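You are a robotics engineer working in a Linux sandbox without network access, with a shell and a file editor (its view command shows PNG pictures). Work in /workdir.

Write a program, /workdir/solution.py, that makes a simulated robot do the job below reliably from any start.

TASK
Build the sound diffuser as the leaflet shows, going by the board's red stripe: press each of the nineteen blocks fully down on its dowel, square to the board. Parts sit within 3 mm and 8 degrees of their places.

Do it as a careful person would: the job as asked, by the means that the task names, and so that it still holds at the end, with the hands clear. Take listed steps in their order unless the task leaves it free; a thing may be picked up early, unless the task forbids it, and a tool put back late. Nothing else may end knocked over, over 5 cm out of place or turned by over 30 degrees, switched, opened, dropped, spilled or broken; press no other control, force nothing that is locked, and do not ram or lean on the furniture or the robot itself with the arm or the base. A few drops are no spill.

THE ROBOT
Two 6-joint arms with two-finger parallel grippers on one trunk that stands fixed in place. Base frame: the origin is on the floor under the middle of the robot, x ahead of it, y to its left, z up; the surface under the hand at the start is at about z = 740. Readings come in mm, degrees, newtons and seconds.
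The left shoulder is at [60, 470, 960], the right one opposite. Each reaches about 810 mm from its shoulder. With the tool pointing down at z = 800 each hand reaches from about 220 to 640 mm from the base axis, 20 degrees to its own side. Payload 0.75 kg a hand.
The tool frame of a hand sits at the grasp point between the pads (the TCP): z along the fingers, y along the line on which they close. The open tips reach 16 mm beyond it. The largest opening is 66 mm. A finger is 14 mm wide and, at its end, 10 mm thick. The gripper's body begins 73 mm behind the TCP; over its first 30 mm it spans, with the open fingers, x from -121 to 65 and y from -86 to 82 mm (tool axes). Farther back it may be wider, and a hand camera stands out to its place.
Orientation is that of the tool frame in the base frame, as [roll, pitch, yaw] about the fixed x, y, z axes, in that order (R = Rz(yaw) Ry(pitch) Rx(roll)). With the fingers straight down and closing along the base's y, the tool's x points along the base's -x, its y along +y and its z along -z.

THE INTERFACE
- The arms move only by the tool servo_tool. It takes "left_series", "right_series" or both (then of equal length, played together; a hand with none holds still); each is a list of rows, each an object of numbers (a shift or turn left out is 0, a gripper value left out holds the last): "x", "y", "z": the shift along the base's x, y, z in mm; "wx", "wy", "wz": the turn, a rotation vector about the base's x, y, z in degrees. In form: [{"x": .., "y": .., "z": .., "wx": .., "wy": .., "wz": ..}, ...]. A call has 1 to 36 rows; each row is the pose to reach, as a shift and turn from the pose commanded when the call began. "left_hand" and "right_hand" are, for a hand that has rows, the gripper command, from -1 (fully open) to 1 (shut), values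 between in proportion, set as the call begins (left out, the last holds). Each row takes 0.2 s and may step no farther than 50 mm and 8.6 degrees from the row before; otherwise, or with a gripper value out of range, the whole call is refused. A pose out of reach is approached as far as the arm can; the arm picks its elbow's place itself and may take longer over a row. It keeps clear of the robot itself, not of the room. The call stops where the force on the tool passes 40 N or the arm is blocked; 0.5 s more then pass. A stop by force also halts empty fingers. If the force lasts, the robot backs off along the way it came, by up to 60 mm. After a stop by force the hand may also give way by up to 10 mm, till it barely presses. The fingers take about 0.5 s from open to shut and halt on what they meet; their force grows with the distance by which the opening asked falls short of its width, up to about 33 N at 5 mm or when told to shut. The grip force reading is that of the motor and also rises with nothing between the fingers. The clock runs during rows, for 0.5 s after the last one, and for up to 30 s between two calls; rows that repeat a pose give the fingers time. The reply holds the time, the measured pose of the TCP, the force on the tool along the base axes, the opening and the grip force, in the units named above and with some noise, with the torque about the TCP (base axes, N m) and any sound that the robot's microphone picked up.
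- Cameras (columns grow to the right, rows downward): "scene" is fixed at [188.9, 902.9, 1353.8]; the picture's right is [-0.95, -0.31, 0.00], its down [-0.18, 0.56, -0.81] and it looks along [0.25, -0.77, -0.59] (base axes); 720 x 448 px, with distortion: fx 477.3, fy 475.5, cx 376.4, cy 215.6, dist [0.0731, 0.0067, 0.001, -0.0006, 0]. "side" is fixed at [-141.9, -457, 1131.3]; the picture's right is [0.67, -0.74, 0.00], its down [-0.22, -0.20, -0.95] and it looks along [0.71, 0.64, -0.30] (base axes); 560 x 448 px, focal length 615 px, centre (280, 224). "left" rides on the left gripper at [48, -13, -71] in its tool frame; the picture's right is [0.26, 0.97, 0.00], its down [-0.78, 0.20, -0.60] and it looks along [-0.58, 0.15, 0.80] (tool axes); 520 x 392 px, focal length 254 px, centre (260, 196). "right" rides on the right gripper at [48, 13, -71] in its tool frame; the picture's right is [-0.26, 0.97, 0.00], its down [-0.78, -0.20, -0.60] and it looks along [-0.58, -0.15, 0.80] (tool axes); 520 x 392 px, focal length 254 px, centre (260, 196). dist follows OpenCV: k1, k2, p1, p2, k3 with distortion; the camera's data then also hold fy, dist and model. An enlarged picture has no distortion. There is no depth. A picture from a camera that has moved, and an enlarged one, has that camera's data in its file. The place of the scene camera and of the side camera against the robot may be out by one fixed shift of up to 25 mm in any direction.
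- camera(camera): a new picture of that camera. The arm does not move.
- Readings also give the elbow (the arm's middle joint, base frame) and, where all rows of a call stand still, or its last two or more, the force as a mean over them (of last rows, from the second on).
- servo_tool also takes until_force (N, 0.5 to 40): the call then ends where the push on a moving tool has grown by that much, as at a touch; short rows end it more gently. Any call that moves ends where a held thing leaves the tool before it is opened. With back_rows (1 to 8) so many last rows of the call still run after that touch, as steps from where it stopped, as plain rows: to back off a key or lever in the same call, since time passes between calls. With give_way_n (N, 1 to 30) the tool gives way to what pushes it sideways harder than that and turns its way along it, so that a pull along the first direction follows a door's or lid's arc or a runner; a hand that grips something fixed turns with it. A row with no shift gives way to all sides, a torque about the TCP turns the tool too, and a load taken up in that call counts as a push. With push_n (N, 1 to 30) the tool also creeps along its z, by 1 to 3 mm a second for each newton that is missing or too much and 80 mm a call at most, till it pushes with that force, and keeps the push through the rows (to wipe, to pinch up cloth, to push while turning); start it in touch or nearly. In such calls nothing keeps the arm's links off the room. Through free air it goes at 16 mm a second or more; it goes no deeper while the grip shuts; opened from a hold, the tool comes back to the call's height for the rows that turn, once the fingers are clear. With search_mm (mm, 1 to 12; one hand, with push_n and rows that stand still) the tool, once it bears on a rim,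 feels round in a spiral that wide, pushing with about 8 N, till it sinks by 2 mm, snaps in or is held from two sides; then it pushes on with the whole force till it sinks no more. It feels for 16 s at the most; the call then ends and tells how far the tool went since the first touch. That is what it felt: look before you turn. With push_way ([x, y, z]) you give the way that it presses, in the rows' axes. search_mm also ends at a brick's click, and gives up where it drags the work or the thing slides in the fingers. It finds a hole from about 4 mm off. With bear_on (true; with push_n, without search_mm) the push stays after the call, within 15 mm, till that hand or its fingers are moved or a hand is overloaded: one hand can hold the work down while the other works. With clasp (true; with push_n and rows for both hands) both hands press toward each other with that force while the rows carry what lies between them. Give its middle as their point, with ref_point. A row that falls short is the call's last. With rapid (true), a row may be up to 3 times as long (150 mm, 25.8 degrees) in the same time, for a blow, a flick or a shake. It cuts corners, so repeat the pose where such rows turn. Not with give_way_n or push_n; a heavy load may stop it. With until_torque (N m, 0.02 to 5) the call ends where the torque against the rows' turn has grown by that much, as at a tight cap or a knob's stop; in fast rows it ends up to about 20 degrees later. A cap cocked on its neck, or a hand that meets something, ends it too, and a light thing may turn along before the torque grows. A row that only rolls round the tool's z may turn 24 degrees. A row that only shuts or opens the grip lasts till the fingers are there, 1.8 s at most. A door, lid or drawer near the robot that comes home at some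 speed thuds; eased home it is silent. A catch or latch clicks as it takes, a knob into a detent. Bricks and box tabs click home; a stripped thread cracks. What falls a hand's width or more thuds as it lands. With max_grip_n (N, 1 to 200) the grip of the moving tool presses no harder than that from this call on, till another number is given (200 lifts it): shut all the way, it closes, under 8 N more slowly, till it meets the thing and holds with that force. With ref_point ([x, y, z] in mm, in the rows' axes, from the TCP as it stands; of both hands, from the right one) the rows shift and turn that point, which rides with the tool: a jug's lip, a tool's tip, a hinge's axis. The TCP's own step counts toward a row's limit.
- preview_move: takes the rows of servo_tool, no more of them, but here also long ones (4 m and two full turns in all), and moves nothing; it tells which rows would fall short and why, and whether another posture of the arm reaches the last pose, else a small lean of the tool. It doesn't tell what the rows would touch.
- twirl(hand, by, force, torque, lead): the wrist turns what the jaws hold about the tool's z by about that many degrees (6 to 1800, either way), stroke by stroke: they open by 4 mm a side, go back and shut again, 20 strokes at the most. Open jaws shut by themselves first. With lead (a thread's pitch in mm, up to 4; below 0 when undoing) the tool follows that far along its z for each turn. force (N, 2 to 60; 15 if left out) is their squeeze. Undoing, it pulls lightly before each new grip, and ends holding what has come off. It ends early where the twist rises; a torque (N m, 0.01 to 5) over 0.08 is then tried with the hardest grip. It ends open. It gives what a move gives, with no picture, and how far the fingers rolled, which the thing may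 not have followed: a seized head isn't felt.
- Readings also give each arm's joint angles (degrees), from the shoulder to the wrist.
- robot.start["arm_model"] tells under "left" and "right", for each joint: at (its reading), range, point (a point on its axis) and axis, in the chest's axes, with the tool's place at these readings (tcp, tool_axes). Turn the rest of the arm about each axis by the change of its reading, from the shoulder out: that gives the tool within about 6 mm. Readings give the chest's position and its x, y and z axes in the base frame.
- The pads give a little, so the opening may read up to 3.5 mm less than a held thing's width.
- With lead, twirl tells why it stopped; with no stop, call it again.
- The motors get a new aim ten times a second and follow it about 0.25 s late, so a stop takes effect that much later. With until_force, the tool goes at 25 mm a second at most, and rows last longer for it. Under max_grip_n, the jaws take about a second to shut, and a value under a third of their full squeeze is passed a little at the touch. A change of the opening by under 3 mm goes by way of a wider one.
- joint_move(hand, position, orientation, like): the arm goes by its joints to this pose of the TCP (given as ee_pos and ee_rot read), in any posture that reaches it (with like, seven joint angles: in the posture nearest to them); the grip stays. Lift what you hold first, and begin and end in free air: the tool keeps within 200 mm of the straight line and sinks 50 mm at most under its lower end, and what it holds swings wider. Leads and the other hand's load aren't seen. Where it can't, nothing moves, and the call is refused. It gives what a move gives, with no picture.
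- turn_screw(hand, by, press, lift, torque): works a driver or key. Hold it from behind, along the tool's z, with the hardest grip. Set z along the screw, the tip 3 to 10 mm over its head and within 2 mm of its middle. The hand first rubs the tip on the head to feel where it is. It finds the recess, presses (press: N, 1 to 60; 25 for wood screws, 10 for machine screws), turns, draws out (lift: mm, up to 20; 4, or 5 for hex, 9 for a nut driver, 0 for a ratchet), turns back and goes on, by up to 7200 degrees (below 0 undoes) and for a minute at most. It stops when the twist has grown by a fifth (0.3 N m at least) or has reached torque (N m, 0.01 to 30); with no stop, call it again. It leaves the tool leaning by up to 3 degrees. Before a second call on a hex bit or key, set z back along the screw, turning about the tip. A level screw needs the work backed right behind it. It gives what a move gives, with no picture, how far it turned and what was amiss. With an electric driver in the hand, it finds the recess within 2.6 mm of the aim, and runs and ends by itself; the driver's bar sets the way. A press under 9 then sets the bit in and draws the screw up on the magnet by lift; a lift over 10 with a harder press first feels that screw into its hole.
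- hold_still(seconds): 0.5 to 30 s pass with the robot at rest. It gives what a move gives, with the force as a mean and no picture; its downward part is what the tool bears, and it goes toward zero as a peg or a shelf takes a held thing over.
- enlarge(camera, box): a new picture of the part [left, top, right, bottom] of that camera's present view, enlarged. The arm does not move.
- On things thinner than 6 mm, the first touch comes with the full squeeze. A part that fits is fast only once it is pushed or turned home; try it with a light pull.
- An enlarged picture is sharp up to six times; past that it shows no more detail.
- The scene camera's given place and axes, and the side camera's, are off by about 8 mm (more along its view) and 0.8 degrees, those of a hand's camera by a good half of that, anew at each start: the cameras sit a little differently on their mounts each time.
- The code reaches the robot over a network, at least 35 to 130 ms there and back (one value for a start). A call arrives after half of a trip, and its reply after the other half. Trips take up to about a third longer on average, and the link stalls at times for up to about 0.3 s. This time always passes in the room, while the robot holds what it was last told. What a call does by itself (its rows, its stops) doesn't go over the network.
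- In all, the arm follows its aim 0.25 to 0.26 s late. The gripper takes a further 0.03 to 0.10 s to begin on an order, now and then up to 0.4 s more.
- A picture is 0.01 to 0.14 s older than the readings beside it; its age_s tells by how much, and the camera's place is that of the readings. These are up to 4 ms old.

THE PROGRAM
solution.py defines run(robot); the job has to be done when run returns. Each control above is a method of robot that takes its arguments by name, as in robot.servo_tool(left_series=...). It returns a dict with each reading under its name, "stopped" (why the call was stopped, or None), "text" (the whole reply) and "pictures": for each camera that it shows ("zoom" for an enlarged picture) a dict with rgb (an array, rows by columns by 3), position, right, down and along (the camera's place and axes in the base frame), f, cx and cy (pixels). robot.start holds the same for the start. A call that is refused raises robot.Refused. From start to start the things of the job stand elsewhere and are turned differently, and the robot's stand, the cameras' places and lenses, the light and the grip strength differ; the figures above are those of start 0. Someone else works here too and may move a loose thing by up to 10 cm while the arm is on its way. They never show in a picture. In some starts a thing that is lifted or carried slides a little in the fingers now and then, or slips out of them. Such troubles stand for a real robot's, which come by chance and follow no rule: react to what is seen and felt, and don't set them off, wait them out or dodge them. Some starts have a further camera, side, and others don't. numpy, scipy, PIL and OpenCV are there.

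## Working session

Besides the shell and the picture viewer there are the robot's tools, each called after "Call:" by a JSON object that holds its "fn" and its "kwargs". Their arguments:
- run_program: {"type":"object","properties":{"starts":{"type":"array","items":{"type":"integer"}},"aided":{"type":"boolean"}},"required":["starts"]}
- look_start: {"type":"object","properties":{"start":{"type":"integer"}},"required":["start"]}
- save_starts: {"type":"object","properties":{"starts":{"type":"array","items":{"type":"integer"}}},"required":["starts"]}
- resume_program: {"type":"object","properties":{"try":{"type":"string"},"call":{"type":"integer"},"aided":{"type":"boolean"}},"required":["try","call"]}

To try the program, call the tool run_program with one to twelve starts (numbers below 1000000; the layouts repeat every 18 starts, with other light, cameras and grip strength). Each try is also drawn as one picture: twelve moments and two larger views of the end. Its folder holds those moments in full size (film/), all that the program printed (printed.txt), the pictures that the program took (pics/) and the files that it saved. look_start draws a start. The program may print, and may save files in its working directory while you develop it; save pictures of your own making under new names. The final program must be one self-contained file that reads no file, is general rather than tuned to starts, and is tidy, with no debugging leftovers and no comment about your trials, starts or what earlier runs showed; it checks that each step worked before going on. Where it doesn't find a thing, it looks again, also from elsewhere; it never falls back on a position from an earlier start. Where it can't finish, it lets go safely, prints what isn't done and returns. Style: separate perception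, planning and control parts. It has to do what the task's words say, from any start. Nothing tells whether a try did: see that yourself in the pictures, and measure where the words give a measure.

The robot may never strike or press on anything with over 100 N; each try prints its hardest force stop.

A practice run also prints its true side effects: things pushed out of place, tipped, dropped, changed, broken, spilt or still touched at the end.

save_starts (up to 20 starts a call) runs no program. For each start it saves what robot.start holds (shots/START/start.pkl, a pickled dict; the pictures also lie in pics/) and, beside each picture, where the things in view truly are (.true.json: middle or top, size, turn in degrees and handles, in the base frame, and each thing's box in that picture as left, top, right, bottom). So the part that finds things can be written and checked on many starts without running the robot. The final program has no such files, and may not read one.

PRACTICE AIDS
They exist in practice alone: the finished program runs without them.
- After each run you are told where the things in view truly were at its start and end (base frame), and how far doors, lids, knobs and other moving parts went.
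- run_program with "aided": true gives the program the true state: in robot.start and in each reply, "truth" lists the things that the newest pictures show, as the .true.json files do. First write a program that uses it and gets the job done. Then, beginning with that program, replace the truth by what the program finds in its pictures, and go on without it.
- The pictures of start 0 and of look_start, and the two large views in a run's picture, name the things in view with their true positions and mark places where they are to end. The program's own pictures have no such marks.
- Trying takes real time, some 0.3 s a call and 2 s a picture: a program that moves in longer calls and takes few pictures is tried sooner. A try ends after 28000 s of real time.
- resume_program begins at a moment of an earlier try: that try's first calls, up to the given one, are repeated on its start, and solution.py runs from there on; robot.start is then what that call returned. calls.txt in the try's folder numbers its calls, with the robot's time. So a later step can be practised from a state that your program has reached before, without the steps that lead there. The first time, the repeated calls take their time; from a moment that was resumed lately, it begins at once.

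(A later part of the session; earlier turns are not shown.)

```bash
cd /workdir && cat src/e_kin.py src/h_control.py dev/lib.py dev/rec.py dev/e4.py
```

```text
# ======================================================================================
# Planning: the arm's kinematics
# ======================================================================================

TOOL_DOWN = turned(y=np.pi)


class Chain:
    """An arm of six joints: turn, shoulder, elbow, and a roll-bend-roll wrist."""

    def __init__(self, model, chest):
        shoulder, elbow, wrist = (np.array(model["point"][k]) for k in (1, 3, 5))
        self.shoulder = shoulder + chest
        self.upper = np.linalg.norm(elbow - shoulder)
        self.fore = np.linalg.norm(wrist - elbow)
        self.hand = np.linalg.norm(np.array(model["tcp"]) - wrist)
        forearm = (wrist - elbow) / self.fore
        bend = np.arccos(forearm @ (elbow - shoulder) / self.upper)
        self.crank = model["at"][3] * DEG - bend
        self.limits = np.array([model["range"][k] for k in (0, 1, 3, 4, 5, 6)]) * DEG

    def frames(self, joints):
        """The frame at each joint after its turn, and the tool's."""
        elbow = self.upper * np.array([np.sin(self.crank), 0, np.cos(self.crank)])
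        links = [self.shoulder, np.zeros(3), elbow, np.zeros(3), [0, 0, self.fore], np.zeros(3)]
        pose, frames = np.eye(4), []
        for link, axis, angle in zip(links, (2, 1, 1, 2, 1, 2), joints):
            pose = pose @ pose_of(rotation_of(np.eye(3)[axis] * angle), link)
            frames.append(pose)
        return frames + [pose @ shifted(z=self.hand)]

    def forward(self, joints):
        return self.frames(joints)[-1]

    def jacobian(self, joints):
        """The tool's twist for a small turn of each joint."""
        *frames, tool = self.frames(joints)
        axes = np.array([frame[:3, axis] for frame, axis in zip(frames, (2, 1, 1, 2, 1, 2))])
        arms = tool[:3, 3] - np.array([frame[:3, 3] for frame in frames])
        return np.c_[np.cross(axes, arms), axes].T

    def wrist(self, tool):
        return tool[:3, 3] - self.hand * tool[:3, 2] - self.shoulder

    def joints(self, tool):
        """The elbow-up joint angles for a tool pose; the arm is stretched if it is too far."""
        x, y, z = self.wrist(tool)
        a, b = self.upper, self.fore
        bend = np.arccos(np.clip((x * x + y * y + z * z - a * a - b * b) / (2 * a * b), -1, 1))
        upper = np.arctan2(np.hypot(x, y), z) - np.arctan2(b * np.sin(bend), a + b * np.cos(bend))
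        turn = np.arctan2(y, x)
        r = (rotation_of([0, 0, turn]) @ rotation_of([0, upper + bend, 0])).T @ tool[:3, :3]
        return np.array([turn, upper - self.crank, bend + self.crank, np.arctan2(r[1, 2], r[0, 2]),
                         np.arccos(np.clip(r[2, 2], -1, 1)), np.arctan2(r[2, 1], -r[2, 0])])

    def slack(self, tool):
        """By about how many mm the pose lies inside the range that the arm works well in."""
        joints = self.joints(tool)
        stretch = self.upper + self.fore - 12 - np.linalg.norm(self.wrist(tool))
        room = min((joints - self.limits[:, 0]).min(), (self.limits[:, 1] - joints).min()) - 8 * DEG
        return min(stretch, 300 * room, 300 * (joints[4] - 22 * DEG), 300 * (75 * DEG - abs(joints[3])))


# ======================================================================================
# Control
# ======================================================================================

ROW_KEYS = ("x", "y", "z", "wx", "wy", "wz")
ROW_UNITS = np.array([1, 1, 1, DEG, DEG, DEG])
JOINT_STIFFNESS = np.array([280.0, 280.0, 280.0, 40.0, 40.0, 40.0]) * 1000    # N mm per radian


class Arm:
    """One arm. Aims are true tool poses in the map; the joints' lag is allowed for."""

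    def __init__(self, robot, side):
        self.robot, self.side = robot, side
        self.chain = Chain(robot.start["arm_model"][side], np.array(robot.start["chest position"]))
        self.calibration = Calibration(self.chain)
        self._take(robot.start)
        self.command = self.reading
        self.aim = self.joints
        self.heading = np.zeros(6)          # the way that each joint went last
        self.extra_lag = np.zeros((2, 6))   # learnt, going down and going up
        self.stopped = None
        self.mount = None                   # the camera's pose in the tool frame
        self.load = None                    # the block in the fingers, in the tool frame

    def _take(self, reply):
        side = self.side
        turn = Rotation.from_euler("xyz", reply[side + "_ee_rot"], degrees=True).as_matrix()
        self.reading = pose_of(turn, reply[side + "_ee_pos"])
        self.joints = self.chain.joints(self.reading)
        self.opening = reply[side + "_width"]
        self.force = np.array(reply[side + "_contact_force"])
        self.reply = reply

    @property
    def tool(self):
        return self.calibration.tool(self.joints)

    def _usual_lag(self, joints, heading):
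        """By how much each joint stays behind its command: sag plus friction."""
        lever = -self.chain.jacobian(joints)[2] / 400
        sag = -lever * [0, 0.9, 0.65, 0.8, 0.8, 0]
        friction = np.array([0.24, 0.12 + 0.62 * abs(lever[1]), 0.55, 0.27, 0.38, 0.25])
        return (sag + heading * friction) * DEG

    def _lag(self, joints, heading):
        return self._usual_lag(joints, heading) + np.where(heading > 0, *self.extra_lag[::-1])

    def _send(self, poses, **options):
        """Plays commanded poses as rows; tells whether all of them were reached."""
        rows, last = [], self.command
        for pose in poses:
            twist = twist_between(last, pose)
            count = int(max(np.linalg.norm(twist[:3]) / 48, np.linalg.norm(twist[3:]) / (8.3 * DEG))) + 1
            rows += [nudged(last, twist * (k + 1) / count) for k in range(count)]
            last = pose
        self.stopped = None
        while rows and not self.stopped:
            batch = list(itertools.takewhile(
                lambda row: np.linalg.norm(twist_between(self.command, row)[3:]) < 170 * DEG, rows[:36]))
            series = [dict(zip(ROW_KEYS, map(float, twist_between(self.command, row) / ROW_UNITS)))
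                      for row in batch]
            reply = self.robot.servo_tool(**{self.side + "_series": series}, **options)
            self._take(reply)
            self.command, rows = batch[-1], rows[len(batch):]
            if reply["stopped"] or "out of reach" in reply["text"]:
                self.stopped = reply["stopped"] or "out of reach"
                self.command, self.aim = self.reading, self.joints
        return not self.stopped

    def follow(self, path, push=0.0, **options):
        """Goes through tool poses, one a row, and bears down with so many newtons at the end."""
        start, commands = self.joints, []
        previous = start
        for k, pose in enumerate(path):
            aim = self.calibration.reading_for(pose)
            moving = np.abs(aim - previous) > 0.03 * DEG
            self.heading = np.where(moving, np.sign(aim - previous), self.heading)
            previous = np.where(moving, aim, previous)
            lean = -self.chain.jacobian(aim)[2] * push * (k + 1) / len(path) / JOINT_STIFFNESS
            commands.append(self.chain.forward(aim + self._lag(aim, self.heading) + lean))
        self.aim = aim
        self._start = start
        return self._send(commands, **options)

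    def _learn_lag(self):
        """After a slow move in free air: notes how far each joint that moved stayed behind."""
        lag = self.chain.joints(self.command) - self.joints - self._usual_lag(self.aim, self.heading)
        moved = (self.joints - self._start) * self.heading > 0.05 * DEG
        for way, row in zip((-1, 1), self.extra_lag):
            mine = self.heading == way
            short = mine & ~moved & ((lag - row) * way > 0)
            row += np.where(mine & moved, 0.7, np.where(short, 1.0, 0.0)) * (lag - row)

    def glide(self, goal, step=12.0, **options):
        """Goes straight to the goal, slowing down at the end."""
        start = self.tool
        twist = twist_between(start, goal)
        count = int(max(np.linalg.norm(twist[:3]) / step, np.linalg.norm(twist[3:]) / (4 * DEG)) * 1.5) + 2
        shares = np.sin(np.arange(1, count + 1) / count * np.pi / 2)
        return self.follow([nudged(start, twist * share) for share in shares], **options)

    def settle(self, goal, step=12.0):
        """Glides to a goal in free air and learns from how it arrives."""
        arrived = self.glide(goal, step)
        if arrived:
            self._learn_lag()
        return arrived

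    def sweep(self, goal):
        """A long move: the wrist swings about the shoulder and the tool turns by its joints."""
        chain = self.chain
        ends = self.joints, self.calibration.reading_for(goal)
        start = self.tool
        span = max(np.linalg.norm(goal[:3, 3] - start[:3, 3]) / 30, np.abs(ends[1] - ends[0]).max() / (5.5 * DEG))
        count = int(span * 1.4) + 2
        path = []
        for share in (1 - np.cos(np.arange(1, count + 1) / count * np.pi)) / 2:
            pose = self.calibration.tool(ends[0] + share * (ends[1] - ends[0]))
            pose[2, 3] = start[2, 3] + share * (goal[2, 3] - start[2, 3])
            path.append(pose)
        return self.follow(path)

    def set_opening(self, opening, rows=1):
        value = float(np.clip(1 - 2 * opening / FULL_OPENING, -1, 1))
        return self._send([self.command] * rows, **{self.side + "_hand": value})

    def picture(self, box=None):
        """A view from the hand's camera, posed as the calibration believes."""
        if box is None:
            view = View(self.robot.camera(camera=self.side)["pictures"][self.side])
        else:
            view = View(self.robot.enlarge(camera=self.side, box=[int(v) for v in box])["pictures"]["zoom"])
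        view.pose = self.tool @ self.mount
        view.riders = carry_planes(inverse(self.mount), finger_solids(self.opening))
        return view

import glob,pickle,json,time,sys
for _f in sorted(glob.glob('/workdir/src/[a-z]_*.py')): exec(compile(open(_f).read(),_f,'exec'))
np.set_printoptions(precision=2,suppress=True,linewidth=200)
PLAN_=["BWK-Y","-YWBK","KB-YW","W-YKB","Y-BW-"]
CELLS=tuple((c-2,2-r) for r in range(5) for c in range(5) if PLAN_[r][c]!='-')
def toolpose(r,h): return pose_of(Rotation.from_euler('xyz',r[h+'_ee_rot'],degrees=True).as_matrix(),r[h+'_ee_pos'])
def draw(view,things,others=(),scale=1):
    im=cv2.resize(view.rgb.astype(np.uint8),None,fx=scale,fy=scale,interpolation=cv2.INTER_CUBIC)
    if things:
        e=visible_edges(view,things,others)
        if len(e.thing):
            for p in view.project(e.in_map(things)[0]):
                x,y=np.round((p+.5)*scale-.5).astype(int); im[y,x]=(0,255,0); im[y-1,x]=(0,255,0)
    return im
def save(ims,nc,fn='v/t.png'):
    h=max(i.shape[0] for i in ims);w=max(i.shape[1] for i in ims)
    W=np.zeros((h*((len(ims)+nc-1)//nc),w*nc,3),np.uint8)
    for k,i in enumerate(ims): W[k//nc*h:k//nc*h+i.shape[0],k%nc*w:k%nc*w+i.shape[1]]=i
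    cv2.imwrite(fn,W[...,::-1])
COL={'short':'white','medium':'yellow','long':'blue'}
def truth_things(th):
    out=[]
    for t in th:
        c=t['centre']
        if 'board' in t['name']: out.insert(0,Thing(board_shape(CELLS),shifted(c[0],c[1],740)@turned(z=t['yaw']*DEG),spread(.4,0,0,.4)))
        else:
            col=COL.get(t['name'].split()[0],'black'); out.append(Thing(block_shape(col),shifted(c[0],c[1],740+HEIGHTS[col]/2)@turned(z=t['yaw']*DEG),spread(.4,0,0,.5),col))
    return out
def start_truth(s):
    th={}
    for c in ['scene','left','right','side']:
        for t in json.load(open(f'/workdir/shots/{s}/pics/000_{c}.true.json'))['things']: th[(t['name'],tuple(t['centre']))]=t
    return list(th.values())
import pickle as _pickle
class Rec:
    def __init__(s,robot):
        s._r=robot; s.start=robot.start; s.Refused=robot.Refused; s.log=[('start',{},robot.start)]
    def __getattr__(s,n):
        f=getattr(s._r,n)
        def g(**k):
            r=f(**k); s.log.append((n,k,r)); return r
        return g
    def save(s):
        _pickle.dump(s.log,open('log.pkl','wb'))
PLAN_=["BWK-Y","-YWBK","KB-YW","W-YKB","Y-BW-"]
CELLS=tuple((c-2,2-r) for r in range(5) for c in range(5) if PLAN_[r][c]!='-')
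COL={'short':'white','medium':'yellow','long':'blue'}
np.set_printoptions(precision=2,suppress=True,linewidth=200)
def draw(view,things,others=(),im=None):
    if im is None: im=view.rgb.astype(np.uint8)
    e=visible_edges(view,things,others)
    if len(e.thing):
        for p in view.project(e.in_map(things)[0]):
            x,y=np.round(p).astype(int); im[y,x]=(0,255,0)
    return im
def main(robot):
    th=[]
    for t in robot.start['truth']:
        c=t['centre']
        if 'board' in t['name']: th.insert(0,Thing(board_shape(CELLS),shifted(c[0],c[1],740)@turned(z=t['yaw']*DEG),spread(1,0,0,.4)))
        else:
            col=COL[t['name'].split()[0]]; th.append(Thing(block_shape(col),shifted(c[0],c[1],740+HEIGHTS[col]/2)@turned(z=t['yaw']*DEG),spread(1,0,0,1),col))
    board=th[0];L=Arm(robot,'left');R=Arm(robot,'right');N=[0]
    for a in (L,R):
        v=View(robot.start['pictures'][a.side]);a.mount,_=calibrate_mount(v,inverse(a.reading)@v.reported,a.opening)
    def look(a):
        v=a.picture();im=None
        if a.load is not None:
            P=v.pose;v.pose=a.mount;p0=a.load.pose
            f=refine(v,[a.load],spread(),reaches=(10,6,3,2));im=draw(v,[a.load]);v.pose=P
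            print('  held',twist_between(p0,a.load.pose)/ROW_UNITS,round(f.share(),2),f.sigma(0)/ROW_UNITS)
            v.riders=np.concatenate([v.riders,carry_planes(inverse(a.mount),a.load.solids)])
        sg=a.calibration.doubt(a.joints,a.mount);P=v.pose
        aim_camera(v,th,min(10,3*sg[3:].max()/DEG+sg[:3].max()*.5+1))
        f=refine(v,th,sg*1.5,reaches=(10,6,3,2) if sg[:3].max()>2 else (5,3,2),anchor=P)
        a.calibration.learn(a.joints,a.mount,v.pose,f.covariance[:6,:6]);N[0]+=1
        print('  look',N[0],twist_between(P,v.pose)/ROW_UNITS,round(f.share(),2),f.sought.sum())
        cv2.imwrite('look%03d.png'%N[0],draw(v,th,im=im)[...,::-1])
    def err(a,T,tag=''): print(tag,'err',twist_between(T,a.tool)/ROW_UNITS,'F',a.force,a.stopped,[l for l in a.reply['text'].split('\n') if 'sound' in l or 'hear' in l])
    R.sweep(shifted(330,-400,1020)@TOOL_DOWN)
    b=board.pose[:3,3]
    for dx,dy,z,yaw,t in ((0,0,960,0,20),(-30,60,900,-60,0),(-30,0,900,70,0),(-50,120,920,0,-15)):
        L.sweep(shifted(b[0]+dx,b[1]+dy,z)@turned(z=yaw*DEG)@turned(y=t*DEG)@TOOL_DOWN);look(L)
    todo=[t for t in th if t.colour in('white','yellow') and t.pose[1,3]>b[1]];todo.sort(key=lambda t:HEIGHTS[t.colour])
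    for blk,cell,off in zip(todo,[(-1,2),(0,1),(-1,1),(1,0),(0,-1)],[(0,0),(1.5,0),(0,0),(0,2.5),(-2,-2)]):
        h=HEIGHTS[blk.colour];depth=15 if h<30 else 18
        grip=shifted(z=h/2-depth+TIP_Z)@TOOL_DOWN
        def G():
            y=yaw_of(blk.pose);return blk.pose@turned(z=wrapped(y,np.pi/2)-y)@grip
        L.set_opening(50)
        L.sweep(shifted(z=890-G()[2,3])@G());look(L)
        L.settle(shifted(z=35)@G());look(L);err(L,shifted(z=35)@G())
        L.settle(G(),6);err(L,G(),'grasp')
        y=yaw_of(blk.pose);P=blk.pose@turned(z=wrapped(y,np.pi/2)-y)
        L.load=Thing(block_shape(blk.colour),inverse(L.tool)@P,spread(3,3,4,4),blk.colour);th.remove(blk)
        L.set_opening(0,3);print('opening',L.opening,L.reply['left_finger_force'])
        L.glide(shifted(z=880-L.tool[2,3]+h)@L.tool,20);look(L)
        def Q(z):
            y=yaw_of(board.pose);return board.pose@shifted(*(cell_centre(cell)+off),BOARD_TOP+h/2+z)@turned(z=wrapped(y,np.pi/2)-y)@inverse(L.load.pose)
        L.sweep(shifted(z=L.tool[2,3]-Q(0)[2,3])@Q(0))
        for z in (50,32,22,17):
            L.settle(Q(z),10 if z>40 else 4);err(L,Q(z),'at%d'%z);look(L);err(L,Q(z),'   ')
        for z in (14,11,8,5,2,0,-4,-8,-14,-20,-28):
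            L.follow([Q(z+1),Q(z)]);print('z',z,end=' ');err(L,Q(0))
            if L.stopped: break
        look(L);err(L,Q(0),'pressed')
        L.follow([Q(-4),Q(0)]);err(L,Q(0),'relaxed')
        L.set_opening(42);L.load=None
        blk.parent=board;blk.pose=shifted(*cell_centre(cell),BOARD_TOP+h/2);blk.sigma=spread(1,3,2,3);th.append(blk)
        board.shape=board_shape(tuple(c for c in CELLS if c not in [cell]+done));done.append(cell)
        L.glide(shifted(z=40)@L.tool);look(L)
        print('placed',twist_between(shifted(*cell_centre(cell),BOARD_TOP+h/2),blk.pose)/ROW_UNITS,'board',board.pose[:3,3],yaw_of(board.pose)/DEG)
        L.glide(shifted(z=890-L.tool[2,3])@L.tool,20)
done=[]
def run(robot):
    robot=Rec(robot)
    try: main(robot)
    finally: robot.save()
    print('\n'*3000)
```

```bash
cd /workdir && grep -v '^$' runs/007_start5/printed.txt | cut -c1-200 | head -190; ls runs/007_start5 runs/007_start5/film
```

```text
  look 1 [-3.32  0.13  2.08 -1.46  0.79 -2.56] 0.89 749
  look 2 [ 0.58  2.41  0.23  0.3  -0.7   0.06] 0.93 679
  look 3 [ 0.95 -1.3  -0.01 -0.1   0.14  0.05] 0.92 786
  look 4 [-0.28 -0.3   0.5   0.18 -0.05  0.07] 0.93 480
  look 5 [ 0.78  0.17 -0.16  0.02  0.13 -0.1 ] 0.88 354
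  look 6 [-0.51  0.2  -0.68 -0.21 -0.29 -0.11] 0.9 190
 err [ 0.18 -1.03  6.69 -0.65 -1.63 -0.38] F [1.8 0.7 3.1] None []
grasp err [ 5.52  1.28 10.13 -0.25 -1.3  -0.03] F [-5.1  1.6 16.1] None []
opening 32.9 24.1
  held [ 0.58  0.91 -0.79  0.46 -0.4   0.12] 0.86 [0.08 0.1  0.17 0.51 0.22 0.22]
  look 7 [ 0.89 -0.42  0.97  0.26  0.35  0.14] 0.94 295
at50 err [-0.42  0.37 -7.18  0.5   0.83 -0.24] F [ 0.5 -0.8  2.9] None []
  held [ 0.07 -0.04 -0.05 -0.5  -0.02  0.08] 0.97 [0.05 0.07 0.16 0.37 0.17 0.21]
  look 8 [ 0.49 -0.72 -0.1  -0.11 -0.11 -0.08] 0.94 77
    err [ 0.16 -0.32 -7.17  0.89  0.72 -0.3 ] F [ 0.5 -0.8  2.9] None []
at32 err [-2.27 -0.37 -4.2   0.14  0.25  0.04] F [ 3.2 -1.9  3.1] None []
  held [ 0.   -0.   -0.03 -0.05 -0.   -0.05] 1.0 [0.05 0.07 0.15 0.36 0.17 0.21]
  look 9 [ 0.26 -0.06 -0.04  0.04 -0.03 -0.  ] 0.98 69
    err [-1.8  -0.46 -4.17  0.24  0.21  0.07] F [ 3.2 -1.9  3.1] None []
at22 err [-0.19 -0.21 -0.11  0.07 -0.11 -0.02] F [ 2.3 -2.1  2.4] None []
  held [ 0.    0.    0.01 -0.03 -0.03  0.  ] 0.98 [0.05 0.07 0.15 0.37 0.17 0.21]
  look 10 [-0.18  0.11  0.01 -0.07 -0.02 -0.02] 0.98 63
    err [-0.45 -0.16 -0.11  0.03 -0.17 -0.05] F [ 2.3 -2.1  2.4] None []
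at17 err [-0.52 -0.15  0.6  -0.28  0.01  0.15] F [-3.2  1.8  2.4] None []
  held [ 0.01 -0.02 -0.04  0.11 -0.01  0.04] 0.98 [0.05 0.07 0.15 0.37 0.17 0.21]
  look 11 [ 0.19 -0.02  0.14  0.02 -0.02 -0.  ] 0.98 60
    err [-0.18 -0.16  0.8  -0.37 -0.03  0.1 ] F [-3.2  1.8  2.4] None []
z 14  err [-0.8   0.61 13.06  0.21  0.23  0.31] F [-0.7  1.1  3.2] None []
z 11  err [-0.41  0.34 11.95  0.22  0.12  0.02] F [-4.4  3.6  5.9] None []
z 8  err [0.11 0.46 8.15 0.02 0.2  0.02] F [ 0.5 -0.2  4.5] None []
z 5  err [ 0.01  0.57  4.81  0.05 -0.1   0.13] F [ 2.  -0.8  3.2] None []
z 2  err [ 0.81 -0.1   3.91 -0.13 -0.32 -0.17] F [-0.3  1.2  4.4] None []
z 0  err [ 0.61  0.08  0.39  0.05 -0.1   0.13] F [-4.6  3.9  4.5] None ['heard: snap']
z -4  err [ 0.72  0.2   0.2  -0.14 -0.22  0.03] F [ 3.3 -2.2 13.6] None []
z -8  err [ 0.82  0.19  0.19 -0.13 -0.32  0.13] F [-2.3  2.3 16.5] None []
z -14  err [ 1.42  0.11 -0.72 -0.21 -0.53  0.14] F [-5.2  4.1 22.2] None []
z -20  err [ 2.44  0.25 -4.03 -0.49 -0.76 -0.06] F [-6.   4.2 24.2] None []
z -28  err [ 3.82 -1.15 -4.15 -0.47 -0.95  0.04] F [-5.7  2.5  0.1] stopped in row 2 (left hand): the force on the tool passed its limit at 40 N (the readings are from after the stop); the commanded p
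  held [ 1.65  0.16 -4.69 -0.42  0.67 -0.15] 0.98 [0.05 0.07 0.13 0.39 0.16 0.19]
  look 12 [-1.11  0.62 -0.15  0.04  0.1   0.03] 0.94 38
pressed err [ 0.28  0.16  0.21 -0.04 -0.17  0.36] F [-5.7  2.5  0.1] stopped in row 2 (left hand): the force on the tool passed its limit at 40 N (the readings are from after the stop); the commanded 
relaxed err [ 2.65 -1.7   3.01 -0.14 -0.28 -0.36] F [  0.1  -0.9 -11.2] None []
  look 13 [-1.75  0.82  0.32  0.02  0.05  0.1 ] 0.92 139
placed [ 0.16  0.28  0.28  0.05 -1.2  -0.02] board [407.29 163.4  740.  ] -88.42893320256367
  look 14 [-0.21 -0.56 -0.86  0.01 -0.07 -0.07] 0.91 608
  look 15 [-0.29  0.   -0.55 -0.15 -0.09 -0.04] 0.9 392
 err [ 2.67 -1.4   4.52 -0.89  0.6   0.37] F [ 1.2 -0.4  3.9] None []
grasp err [-1.42  0.01  1.8   0.08  0.43 -0.26] F [1.7 0.1 3.8] None []
opening 33.5 23.7
  held [ 0.89 -0.94 -0.92  1.7  -0.33  0.37] 0.9 [0.08 0.1  0.15 0.51 0.21 0.27]
  look 16 [ 0.17  0.01  0.44  0.09 -0.06  0.03] 0.93 473
at50 err [ 3.8  -0.5  -5.78 -0.2  -0.17  0.05] F [ 1.2 -1.   2. ] None []
  held [ 0.02  0.17  0.05 -1.37  0.22 -0.3 ] 0.89 [0.07 0.07 0.15 0.34 0.18 0.24]
  look 17 [ 0.73 -0.46  0.34 -0.08 -0.13  0.04] 0.99 101
    err [ 4.04 -0.88 -5.43  1.08 -0.04  0.4 ] F [ 1.2 -1.   2. ] None []
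at32 err [ 0.16 -0.17 -2.41 -0.   -0.14  0.24] F [ 1.3 -1.   2.9] None []
  held [-0.01  0.    0.05  0.07 -0.03 -0.08] 0.95 [0.06 0.07 0.13 0.33 0.18 0.23]
  look 18 [ 0.4   0.07 -0.15  0.06  0.18  0.04] 0.95 105
    err [ 0.47  0.03 -2.73 -0.01  0.01  0.32] F [ 1.3 -1.   2.9] None []
at22 err [-4.95 -4.25 -1.95 -0.1  -0.01 -0.76] F [ 2.1 -1.4  2.8] None []
  held [ 0.01 -0.05 -0.04  0.03 -0.05  0.2 ] 1.0 [0.06 0.06 0.13 0.33 0.17 0.22]
  look 19 [ 0.1   0.    0.14 -0.09  0.05 -0.02] 0.94 115
    err [-4.83 -4.51 -1.83 -0.22 -0.01 -1.05] F [ 2.1 -1.4  2.8] None []
at17 err [ 6.23  1.16  2.76  0.93 -1.7   0.89] F [-6.3  4.1  2.3] None []
  held [-0.04  0.09  0.15 -0.15  0.06 -0.21] 0.95 [0.06 0.07 0.13 0.34 0.17 0.23]
  look 20 [-0.12  0.04 -0.03  0.01 -0.17  0.02] 0.95 81
    err [ 6.29  1.34  2.72  1.08 -1.8   1.16] F [-6.3  4.1  2.3] None []
z 14  err [ 1.19  1.16 15.09  0.03 -0.01  0.22] F [ 1.6 -0.8  2.9] None []
z 11  err [-0.41  0.26 12.29  0.03  0.09  0.03] F [ 2.9 -0.8  4.7] None []
z 8  err [ 0.36  0.58 11.45  0.26 -0.3  -0.26] F [0.4 0.  7.4] None []
z 5  err [ 0.28  1.48  5.72  0.35 -0.19 -0.16] F [-2.3  1.8  2.5] None []
z 2  err [ 0.92  1.17  2.85 -0.06 -0.02  0.24] F [-7.5  5.6  3.1] None []
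z 0  err [ 0.98  0.99  1.3   0.36 -0.2  -0.35] F [-5.   4.6  3.1] None []
z -4  err [ 0.8   1.08  0.2   0.17 -0.31 -0.05] F [-6.   4.9 11.1] None ['heard: snap']
z -8  err [ 1.42  0.7   0.02 -0.13 -0.34 -0.15] F [-11.7   9.8  16.8] None []
z -14  err [ 3.62 -1.3  -0.49 -0.39 -0.85  0.36] F [-11.5  10.   20.4] None []
z -20  err [ 4.33 -1.17 -2.69 -0.59 -0.97  0.16] F [-4.   5.1 24.3] None []
z -28  err [  5.45  -1.35 -11.24  -0.66  -1.18   0.17] F [-4.3  4.7 21.7] None []
  held [-1.2  -0.47 -1.54 -1.4   2.92 -0.43] 0.58 [0.24 0.1  0.71 0.44 0.26 0.29]
  look 21 [-1.71  1.92  0.24 -0.05  0.27 -0.05] 0.73 73
pressed err [ 4.18  0.9  -9.59  0.62  2.05  0.4 ] F [-4.3  4.7 21.7] None []
relaxed err [ 5.45 -4.03  8.69 -0.67 -1.03  0.27] F [ 6.4 -3.8 -5.5] None ['heard: pop']
  look 22 [-0.25  1.13  0.1   0.07 -0.07  0.21] 0.72 247
placed [-0.2  -0.08  0.48  0.07 -0.3  -0.97] board [411.03 160.65 740.  ] -88.43708129313737
  look 23 [-0.34 -0.61 -0.74 -0.04 -0.15 -0.24] 0.9 286
  look 24 [ 0.06 -0.38 -0.79  0.15  0.02  0.07] 0.96 208
 err [ 0.41 -0.49  3.78 -0.54 -0.04  0.85] F [1.8 0.5 3.6] None []
grasp err [-1.9  -1.12  2.17 -0.08  0.31 -1.38] F [ 1.3 -0.3  3.7] None []
opening 33.1 24.0
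  held [-0.3  -0.86  0.05  0.19  0.07  0.46] 0.94 [0.06 0.06 0.14 0.15 0.12 0.22]
  look 25 [ 0.36 -0.2   0.58  0.16 -0.05 -0.06] 0.93 140
at50 err [ 2.21 -2.99 -6.9  -0.2  -0.32  0.85] F [ 1.2 -1.3  2.3] None []
  held [ 0.28 -0.05 -0.15 -0.07 -0.36  0.19] 0.96 [0.06 0.06 0.13 0.16 0.11 0.21]
  look 26 [-0.07 -0.74  0.22 -0.13  0.08 -0.19] 0.7 162
    err [ 0.18 -3.06 -6.63 -0.26 -0.6   0.86] F [ 1.2 -1.3  2.3] None []
at32 err [-0.85 -1.35 -2.47 -0.29 -0.02 -0.22] F [ 0.7 -0.5  2.5] None []
  held [ 0.02 -0.02 -0.05  0.11 -0.01 -0.05] 0.96 [0.06 0.06 0.13 0.16 0.11 0.21]
  look 27 [-0.09 -0.17 -0.17  0.01 -0.06  0.  ] 0.76 124
    err [-0.94 -1.49 -2.54 -0.38 -0.1  -0.17] F [ 0.7 -0.5  2.5] None []
at22 err [ 1.52  3.25 -2.02  1.15 -0.51  0.16] F [-0.1 -0.5  3.4] None []
  held [ 0.04 -0.03 -0.1  -0.08 -0.04 -0.17] 0.99 [0.06 0.06 0.12 0.15 0.11 0.2 ]
  look 28 [-0.05 -0.33  0.24  0.06 -0.04  0.01] 0.69 129
    err [ 1.49  3.   -1.64  1.29 -0.59  0.34] F [-0.1 -0.5  3.4] None []
at17 err [ 0.57  0.82  0.65  0.16 -0.06  0.22] F [ 1.2 -1.2  3.2] None []
  held [-0.03  0.02  0.04  0.13  0.01  0.03] 0.97 [0.06 0.06 0.12 0.15 0.11 0.21]
  look 29 [-0.09  0.06 -0.23  0.07 -0.06 -0.03] 0.78 106
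    err [ 0.55  1.05  0.44  0.1  -0.12  0.12] F [ 1.2 -1.2  3.2] None []
z 14  err [-0.34  0.95 13.23  0.19  0.18 -0.27] F [-0.8  0.5  3.7] None []
z 11  err [-0.12  0.43 11.12 -0.09 -0.23  0.14] F [ 2.2 -1.4  3.2] None []
z 8  err [ 0.19  0.36  9.13 -0.2   0.06 -0.27] F [-1.2  1.8  2.9] None []
z 5  err [ 0.36  0.11  6.36  0.33 -0.41  0.15] F [0.7 0.6 6.3] None []
z 2  err [ 0.58  0.24  5.98  0.02 -0.23 -0.16] F [-3.1  2.6 11.1] None []
z 0  err [ 0.81  0.54  5.61 -0.29 -0.05  0.14] F [-3.7  3.5 11.5] None []
z -4  err [ 1.21  0.75  5.2  -0.29 -0.15  0.04] F [-5.3  4.4 17.8] None []
z -8  err [ 2.31  0.46  4.28 -0.37 -0.45  0.05] F [-4.2  3.8 21.1] None []
z -14  err [ 4.21 -0.61  3.47 -0.74 -1.08  0.05] F [-5.6  6.1 26.9] None []
z -20  err [ 5.1  -0.97  2.66 -0.92 -1.39 -0.45] F [-12.3   9.6  31.2] None []
z -28  err [ 8.41 -3.48  1.56 -1.69 -2.13 -0.86] F [-11.5  10.3  35.5] None []
  held [ 0.41 -0.22 -0.02  0.78  1.11  0.48] 0.98 [0.07 0.07 0.13 0.17 0.12 0.23]
  look 30 [ 0.53  2.25  0.65  0.33 -0.14  0.23] 0.18 90
pressed err [ 9.24  1.29  2.45 -2.13 -1.16 -0.72] F [-11.5  10.3  35.5] None []
relaxed err [ 3.92  1.01  5.45 -0.05 -0.93  0.04] F [ 0.5  1.3 -6.8] None []
  look 31 [-2.01 -0.45 -0.46 -0.43  0.45 -0.55] 0.82 290
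placed [-0.21  0.56  1.54  0.04  0.18 -2.22] board [414.07 155.5  740.  ] -88.76090289015168
  look 32 [ 1.26  0.61  0.21 -0.07 -0.17 -0.18] 0.98 287
  look 33 [ 0.09 -0.25 -0.29  0.06  0.11  0.04] 0.98 178
 err [ 0.9   1.2   1.77 -0.23 -0.16 -0.03] F [ 2.7 -0.1  3.4] None []
grasp err [-1.21 -0.16 -0.25 -0.04  0.35  0.02] F [-0.3 -0.6  3.5] None []
opening 33.0 24.0
  held [-0.19  0.08 -0.37 -0.03 -0.01  0.22] 0.94 [0.06 0.06 0.13 0.15 0.12 0.22]
  look 34 [ 0.06  0.29  1.32 -0.07 -0.03 -0.05] 0.99 234
at50 err [ 1.4  -1.04 -1.89  0.09 -0.09  0.02] F [ 1.3 -1.   2.6] None []
  held [ 0.08 -0.02 -0.09  0.09 -0.05 -0.17] 0.96 [0.06 0.07 0.12 0.19 0.11 0.22]
  look 35 [ 0.54 -0.21 -0.56 -0.29  0.05  0.43] 0.86 225
    err [-0.97 -1.19 -2.47 -0.29 -0.11  0.18] F [ 1.3 -1.   2.6] None []
at32 err [ 0.85  4.03 -2.38  0.95 -0.54 -0.67] F [-2.9  2.8  2. ] None []
  held [ 0.05 -0.08 -0.16  0.07 -0.03  0.05] 0.93 [0.06 0.07 0.13 0.18 0.11 0.21]
  look 36 [ 0.39 -0.51 -0.34  0.21  0.06  0.02] 0.84 191
    err [ 1.15  3.76 -2.57  1.08 -0.51 -0.68] F [-2.9  2.8  2. ] None []
at22 err [ 0.26 -0.24 -0.6  -0.03 -0.17  0.91] F [-3.1  3.3  1.8] None []
  held [ 0.02 -0.04  0.02  0.02  0.08  0.14] 0.93 [0.06 0.07 0.12 0.19 0.11 0.2 ]
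  look 37 [-0.06 -0.1  -0.   -0.01  0.05 -0.  ] 0.86 179
    err [ 0.13 -0.39 -0.65 -0.07 -0.04  0.78] F [-3.1  3.3  1.8] None []
at17 err [ 0.15  0.83  0.53 -0.17 -0.06  0.18] F [-1.2  0.9  2.7] None []
  held [ 0.01 -0.01 -0.03  0.02 -0.04  0.01] 0.94 [0.06 0.07 0.13 0.19 0.11 0.2 ]
  look 38 [ 0.04  0.01 -0.06  0.03 -0.05 -0.02] 0.83 175
    err [ 0.25  0.82  0.55 -0.16 -0.15  0.12] F [-1.2  0.9  2.7] None []
z 14  err [-2.45 -0.12 13.04  0.1   0.27 -0.28] F [-4.1  2.8  1.5] None []
z 11  err [-1.46 -0.34 10.39  0.33 -0.01 -0.07] F [-2.8  1.5  3.6] None []
z 8  err [-1.34 -0.53  7.8   0.11  0.16 -0.27] F [-2.7  0.2  3.7] None []
z 5  err [-1.42 -0.16  5.19  0.21  0.28  0.03] F [-1.9 -0.1  4.5] None []
z 2  err [-1.42 -0.07  2.07  0.22  0.17 -0.06] F [-2.2  2.3  2.7] None []
z 0  err [-1.32 -0.67  1.36  0.13  0.07 -0.06] F [-2.2  0.7  4.6] None []
z -4  err [-1.31 -0.58  0.36  0.13  0.07 -0.06] F [-2.8  2.2 11.8] None ['heard: snap']
z -8  err [-0.71 -0.97  0.16 -0.05 -0.15  0.04] F [-5.9  4.3 17.3] None []
z -14  err [-0.   -1.46 -0.14 -0.24 -0.27  0.04] F [-7.2  6.1 23. ] None []
z -20  err [ 1.71 -1.55 -3.67 -0.41 -0.59  0.15] F [-5.2  5.2 24.5] None []
z -28  err [ 3.13 -1.84 -8.4  -0.68 -0.91  0.16] F [-7.4  6.7 26.8] None []
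  held [ 3.04  0.22 -8.69 -0.56  0.86 -0.1 ] 0.93 [0.05 0.06 0.1  0.15 0.11 0.18]
  look 39 [-0.98  0.69  0.12 -0.02  0.05  0.04] 0.81 129
pressed err [-2.04 -0.05  0.37 -0.17  0.02  0.11] F [-7.4  6.7 26.8] None []
relaxed err [-1.96 -0.44  0.56 -0.07 -0.08 -0.09] F [  1.   -0.3 -10. ] None []
  look 40 [ 0.3   0.16  0.2  -0.06  0.04  0.11] 0.9 408
placed [ 0.05  0.3   0.25 -0.2  -0.2   0.06] board [418.35 152.91 740.  ] -88.21622574196586
  look 41 [-1.12 -0.04  0.01  0.14 -0.19 -0.08] 0.95 280
  look 42 [-0.08  0.41 -0.69 -0.11  0.08 -0.04] 0.99 170
 err [ 1.88 -0.3   5.2  -0.65  0.3   0.42] F [1.1 0.2 3.9] None []
grasp err [-0.14  0.26  1.01 -0.25  0.33  0.2 ] F [ 1.7 -1.3  3.2] None []
opening 32.9 24.3
  held [-0.16  0.3  -0.46  0.25 -0.08 -0.05] 0.91 [0.06 0.06 0.12 0.15 0.13 0.21]
  look 43 [ 0.03 -0.28  0.81  0.08 -0.16  0.1 ] 0.99 146
at50 err [-0.43 -2.97 -5.28 -0.24 -0.13 -0.24] F [ 1.1 -1.5  2.7] None []
  held [ 0.08 -0.07 -0.02  0.12 -0.05  0.07] 0.94 [0.07 0.08 0.13 0.2  0.12 0.22]
  look 44 [ 0.63 -1.06 -0.5   0.08  0.21  0.05] 0.85 247
    err [ 0.1  -3.8  -5.9  -0.27  0.03 -0.23] F [ 1.1 -1.5  2.7] None []
at32 err [ 2.83  2.69 -1.75  0.75 -0.98  0.73] F [ 0.4 -0.1  3.4] None []
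  held [ 0.01  0.03  0.04  0.01 -0.   -0.24] 0.93 [0.07 0.08 0.13 0.21 0.12 0.23]
  look 45 [ 0.11  0.33 -0.08 -0.02 -0.03  0.05] 0.88 215
    err [ 2.74  3.08 -1.86  0.71 -1.02  0.98] F [ 0.4 -0.1  3.4] None []
at22 err [ 0.    1.76 -0.93  0.51  0.04  0.07] F [-1.8  1.   3.1] None []
  held [-0.02  0.01  0.01  0.05  0.01 -0.03] 0.97 [0.07 0.08 0.13 0.2  0.11 0.22]
  look 46 [ 0.06 -0.1  -0.08 -0.02  0.03  0.06] 0.9 219
    err [-0.32  1.68 -1.03  0.44  0.08  0.12] F [-1.8  1.   3.1] None []
at17 err [ 0.01  0.17 -0.14  0.14  0.05  0.13] F [-0.2  0.5  3.1] None []
  held [ 0.04 -0.05 -0.06  0.11  0.01 -0.  ] 0.92 [0.07 0.08 0.13 0.19 0.11 0.22]
  look 47 [ 0.11  0.11  0.05 -0.01  0.02  0.01] 0.89 229
    err [ 0.15  0.29 -0.05  0.02  0.07  0.12] F [-0.2  0.5  3.1] None []
z 14  err [-0.11 -0.27 14.08  0.27 -0.62 -0.95] F [ 2.3 -1.   2.8] None []
z 11  err [-0.21 -1.15 12.94 -0.36 -0.15  0.63] F [ 0.9 -2.2  7.1] None []
z 8  err [ 1.24 -1.25  9.96 -0.3  -0.97 -0.85] F [-1.  -0.1  3.8] None []
runs/007_start5:
calls.txt
film
film.png
log.pkl
look001.png
look002.png
look003.png
look004.png
look005.png
look006.png
look007.png
look008.png
look009.png
look010.png
look011.png
look012.png
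look013.png
look014.png
look015.png
look016.png
look017.png
look018.png
look019.png
look020.png
look021.png
look022.png
look023.png
look024.png
look025.png
look026.png
look027.png
look028.png
look029.png
look030.png
look031.png
look032.png
look033.png
look034.png
look035.png
look036.png
look037.png
look038.png
look039.png
look040.png
look041.png
look042.png
look043.png
look044.png
look045.png
look046.png
look047.png
look048.png
look049.png
pics
printed.txt
solution.py

runs/007_start5/film:
00_0s.png
01_26s.png
02_47s.png
03_64s.png
04_83s.png
05_104s.png
06_119s.png
07_141s.png
08_167s.png
09_199s.png
10_236s.png
11_264s.png
```

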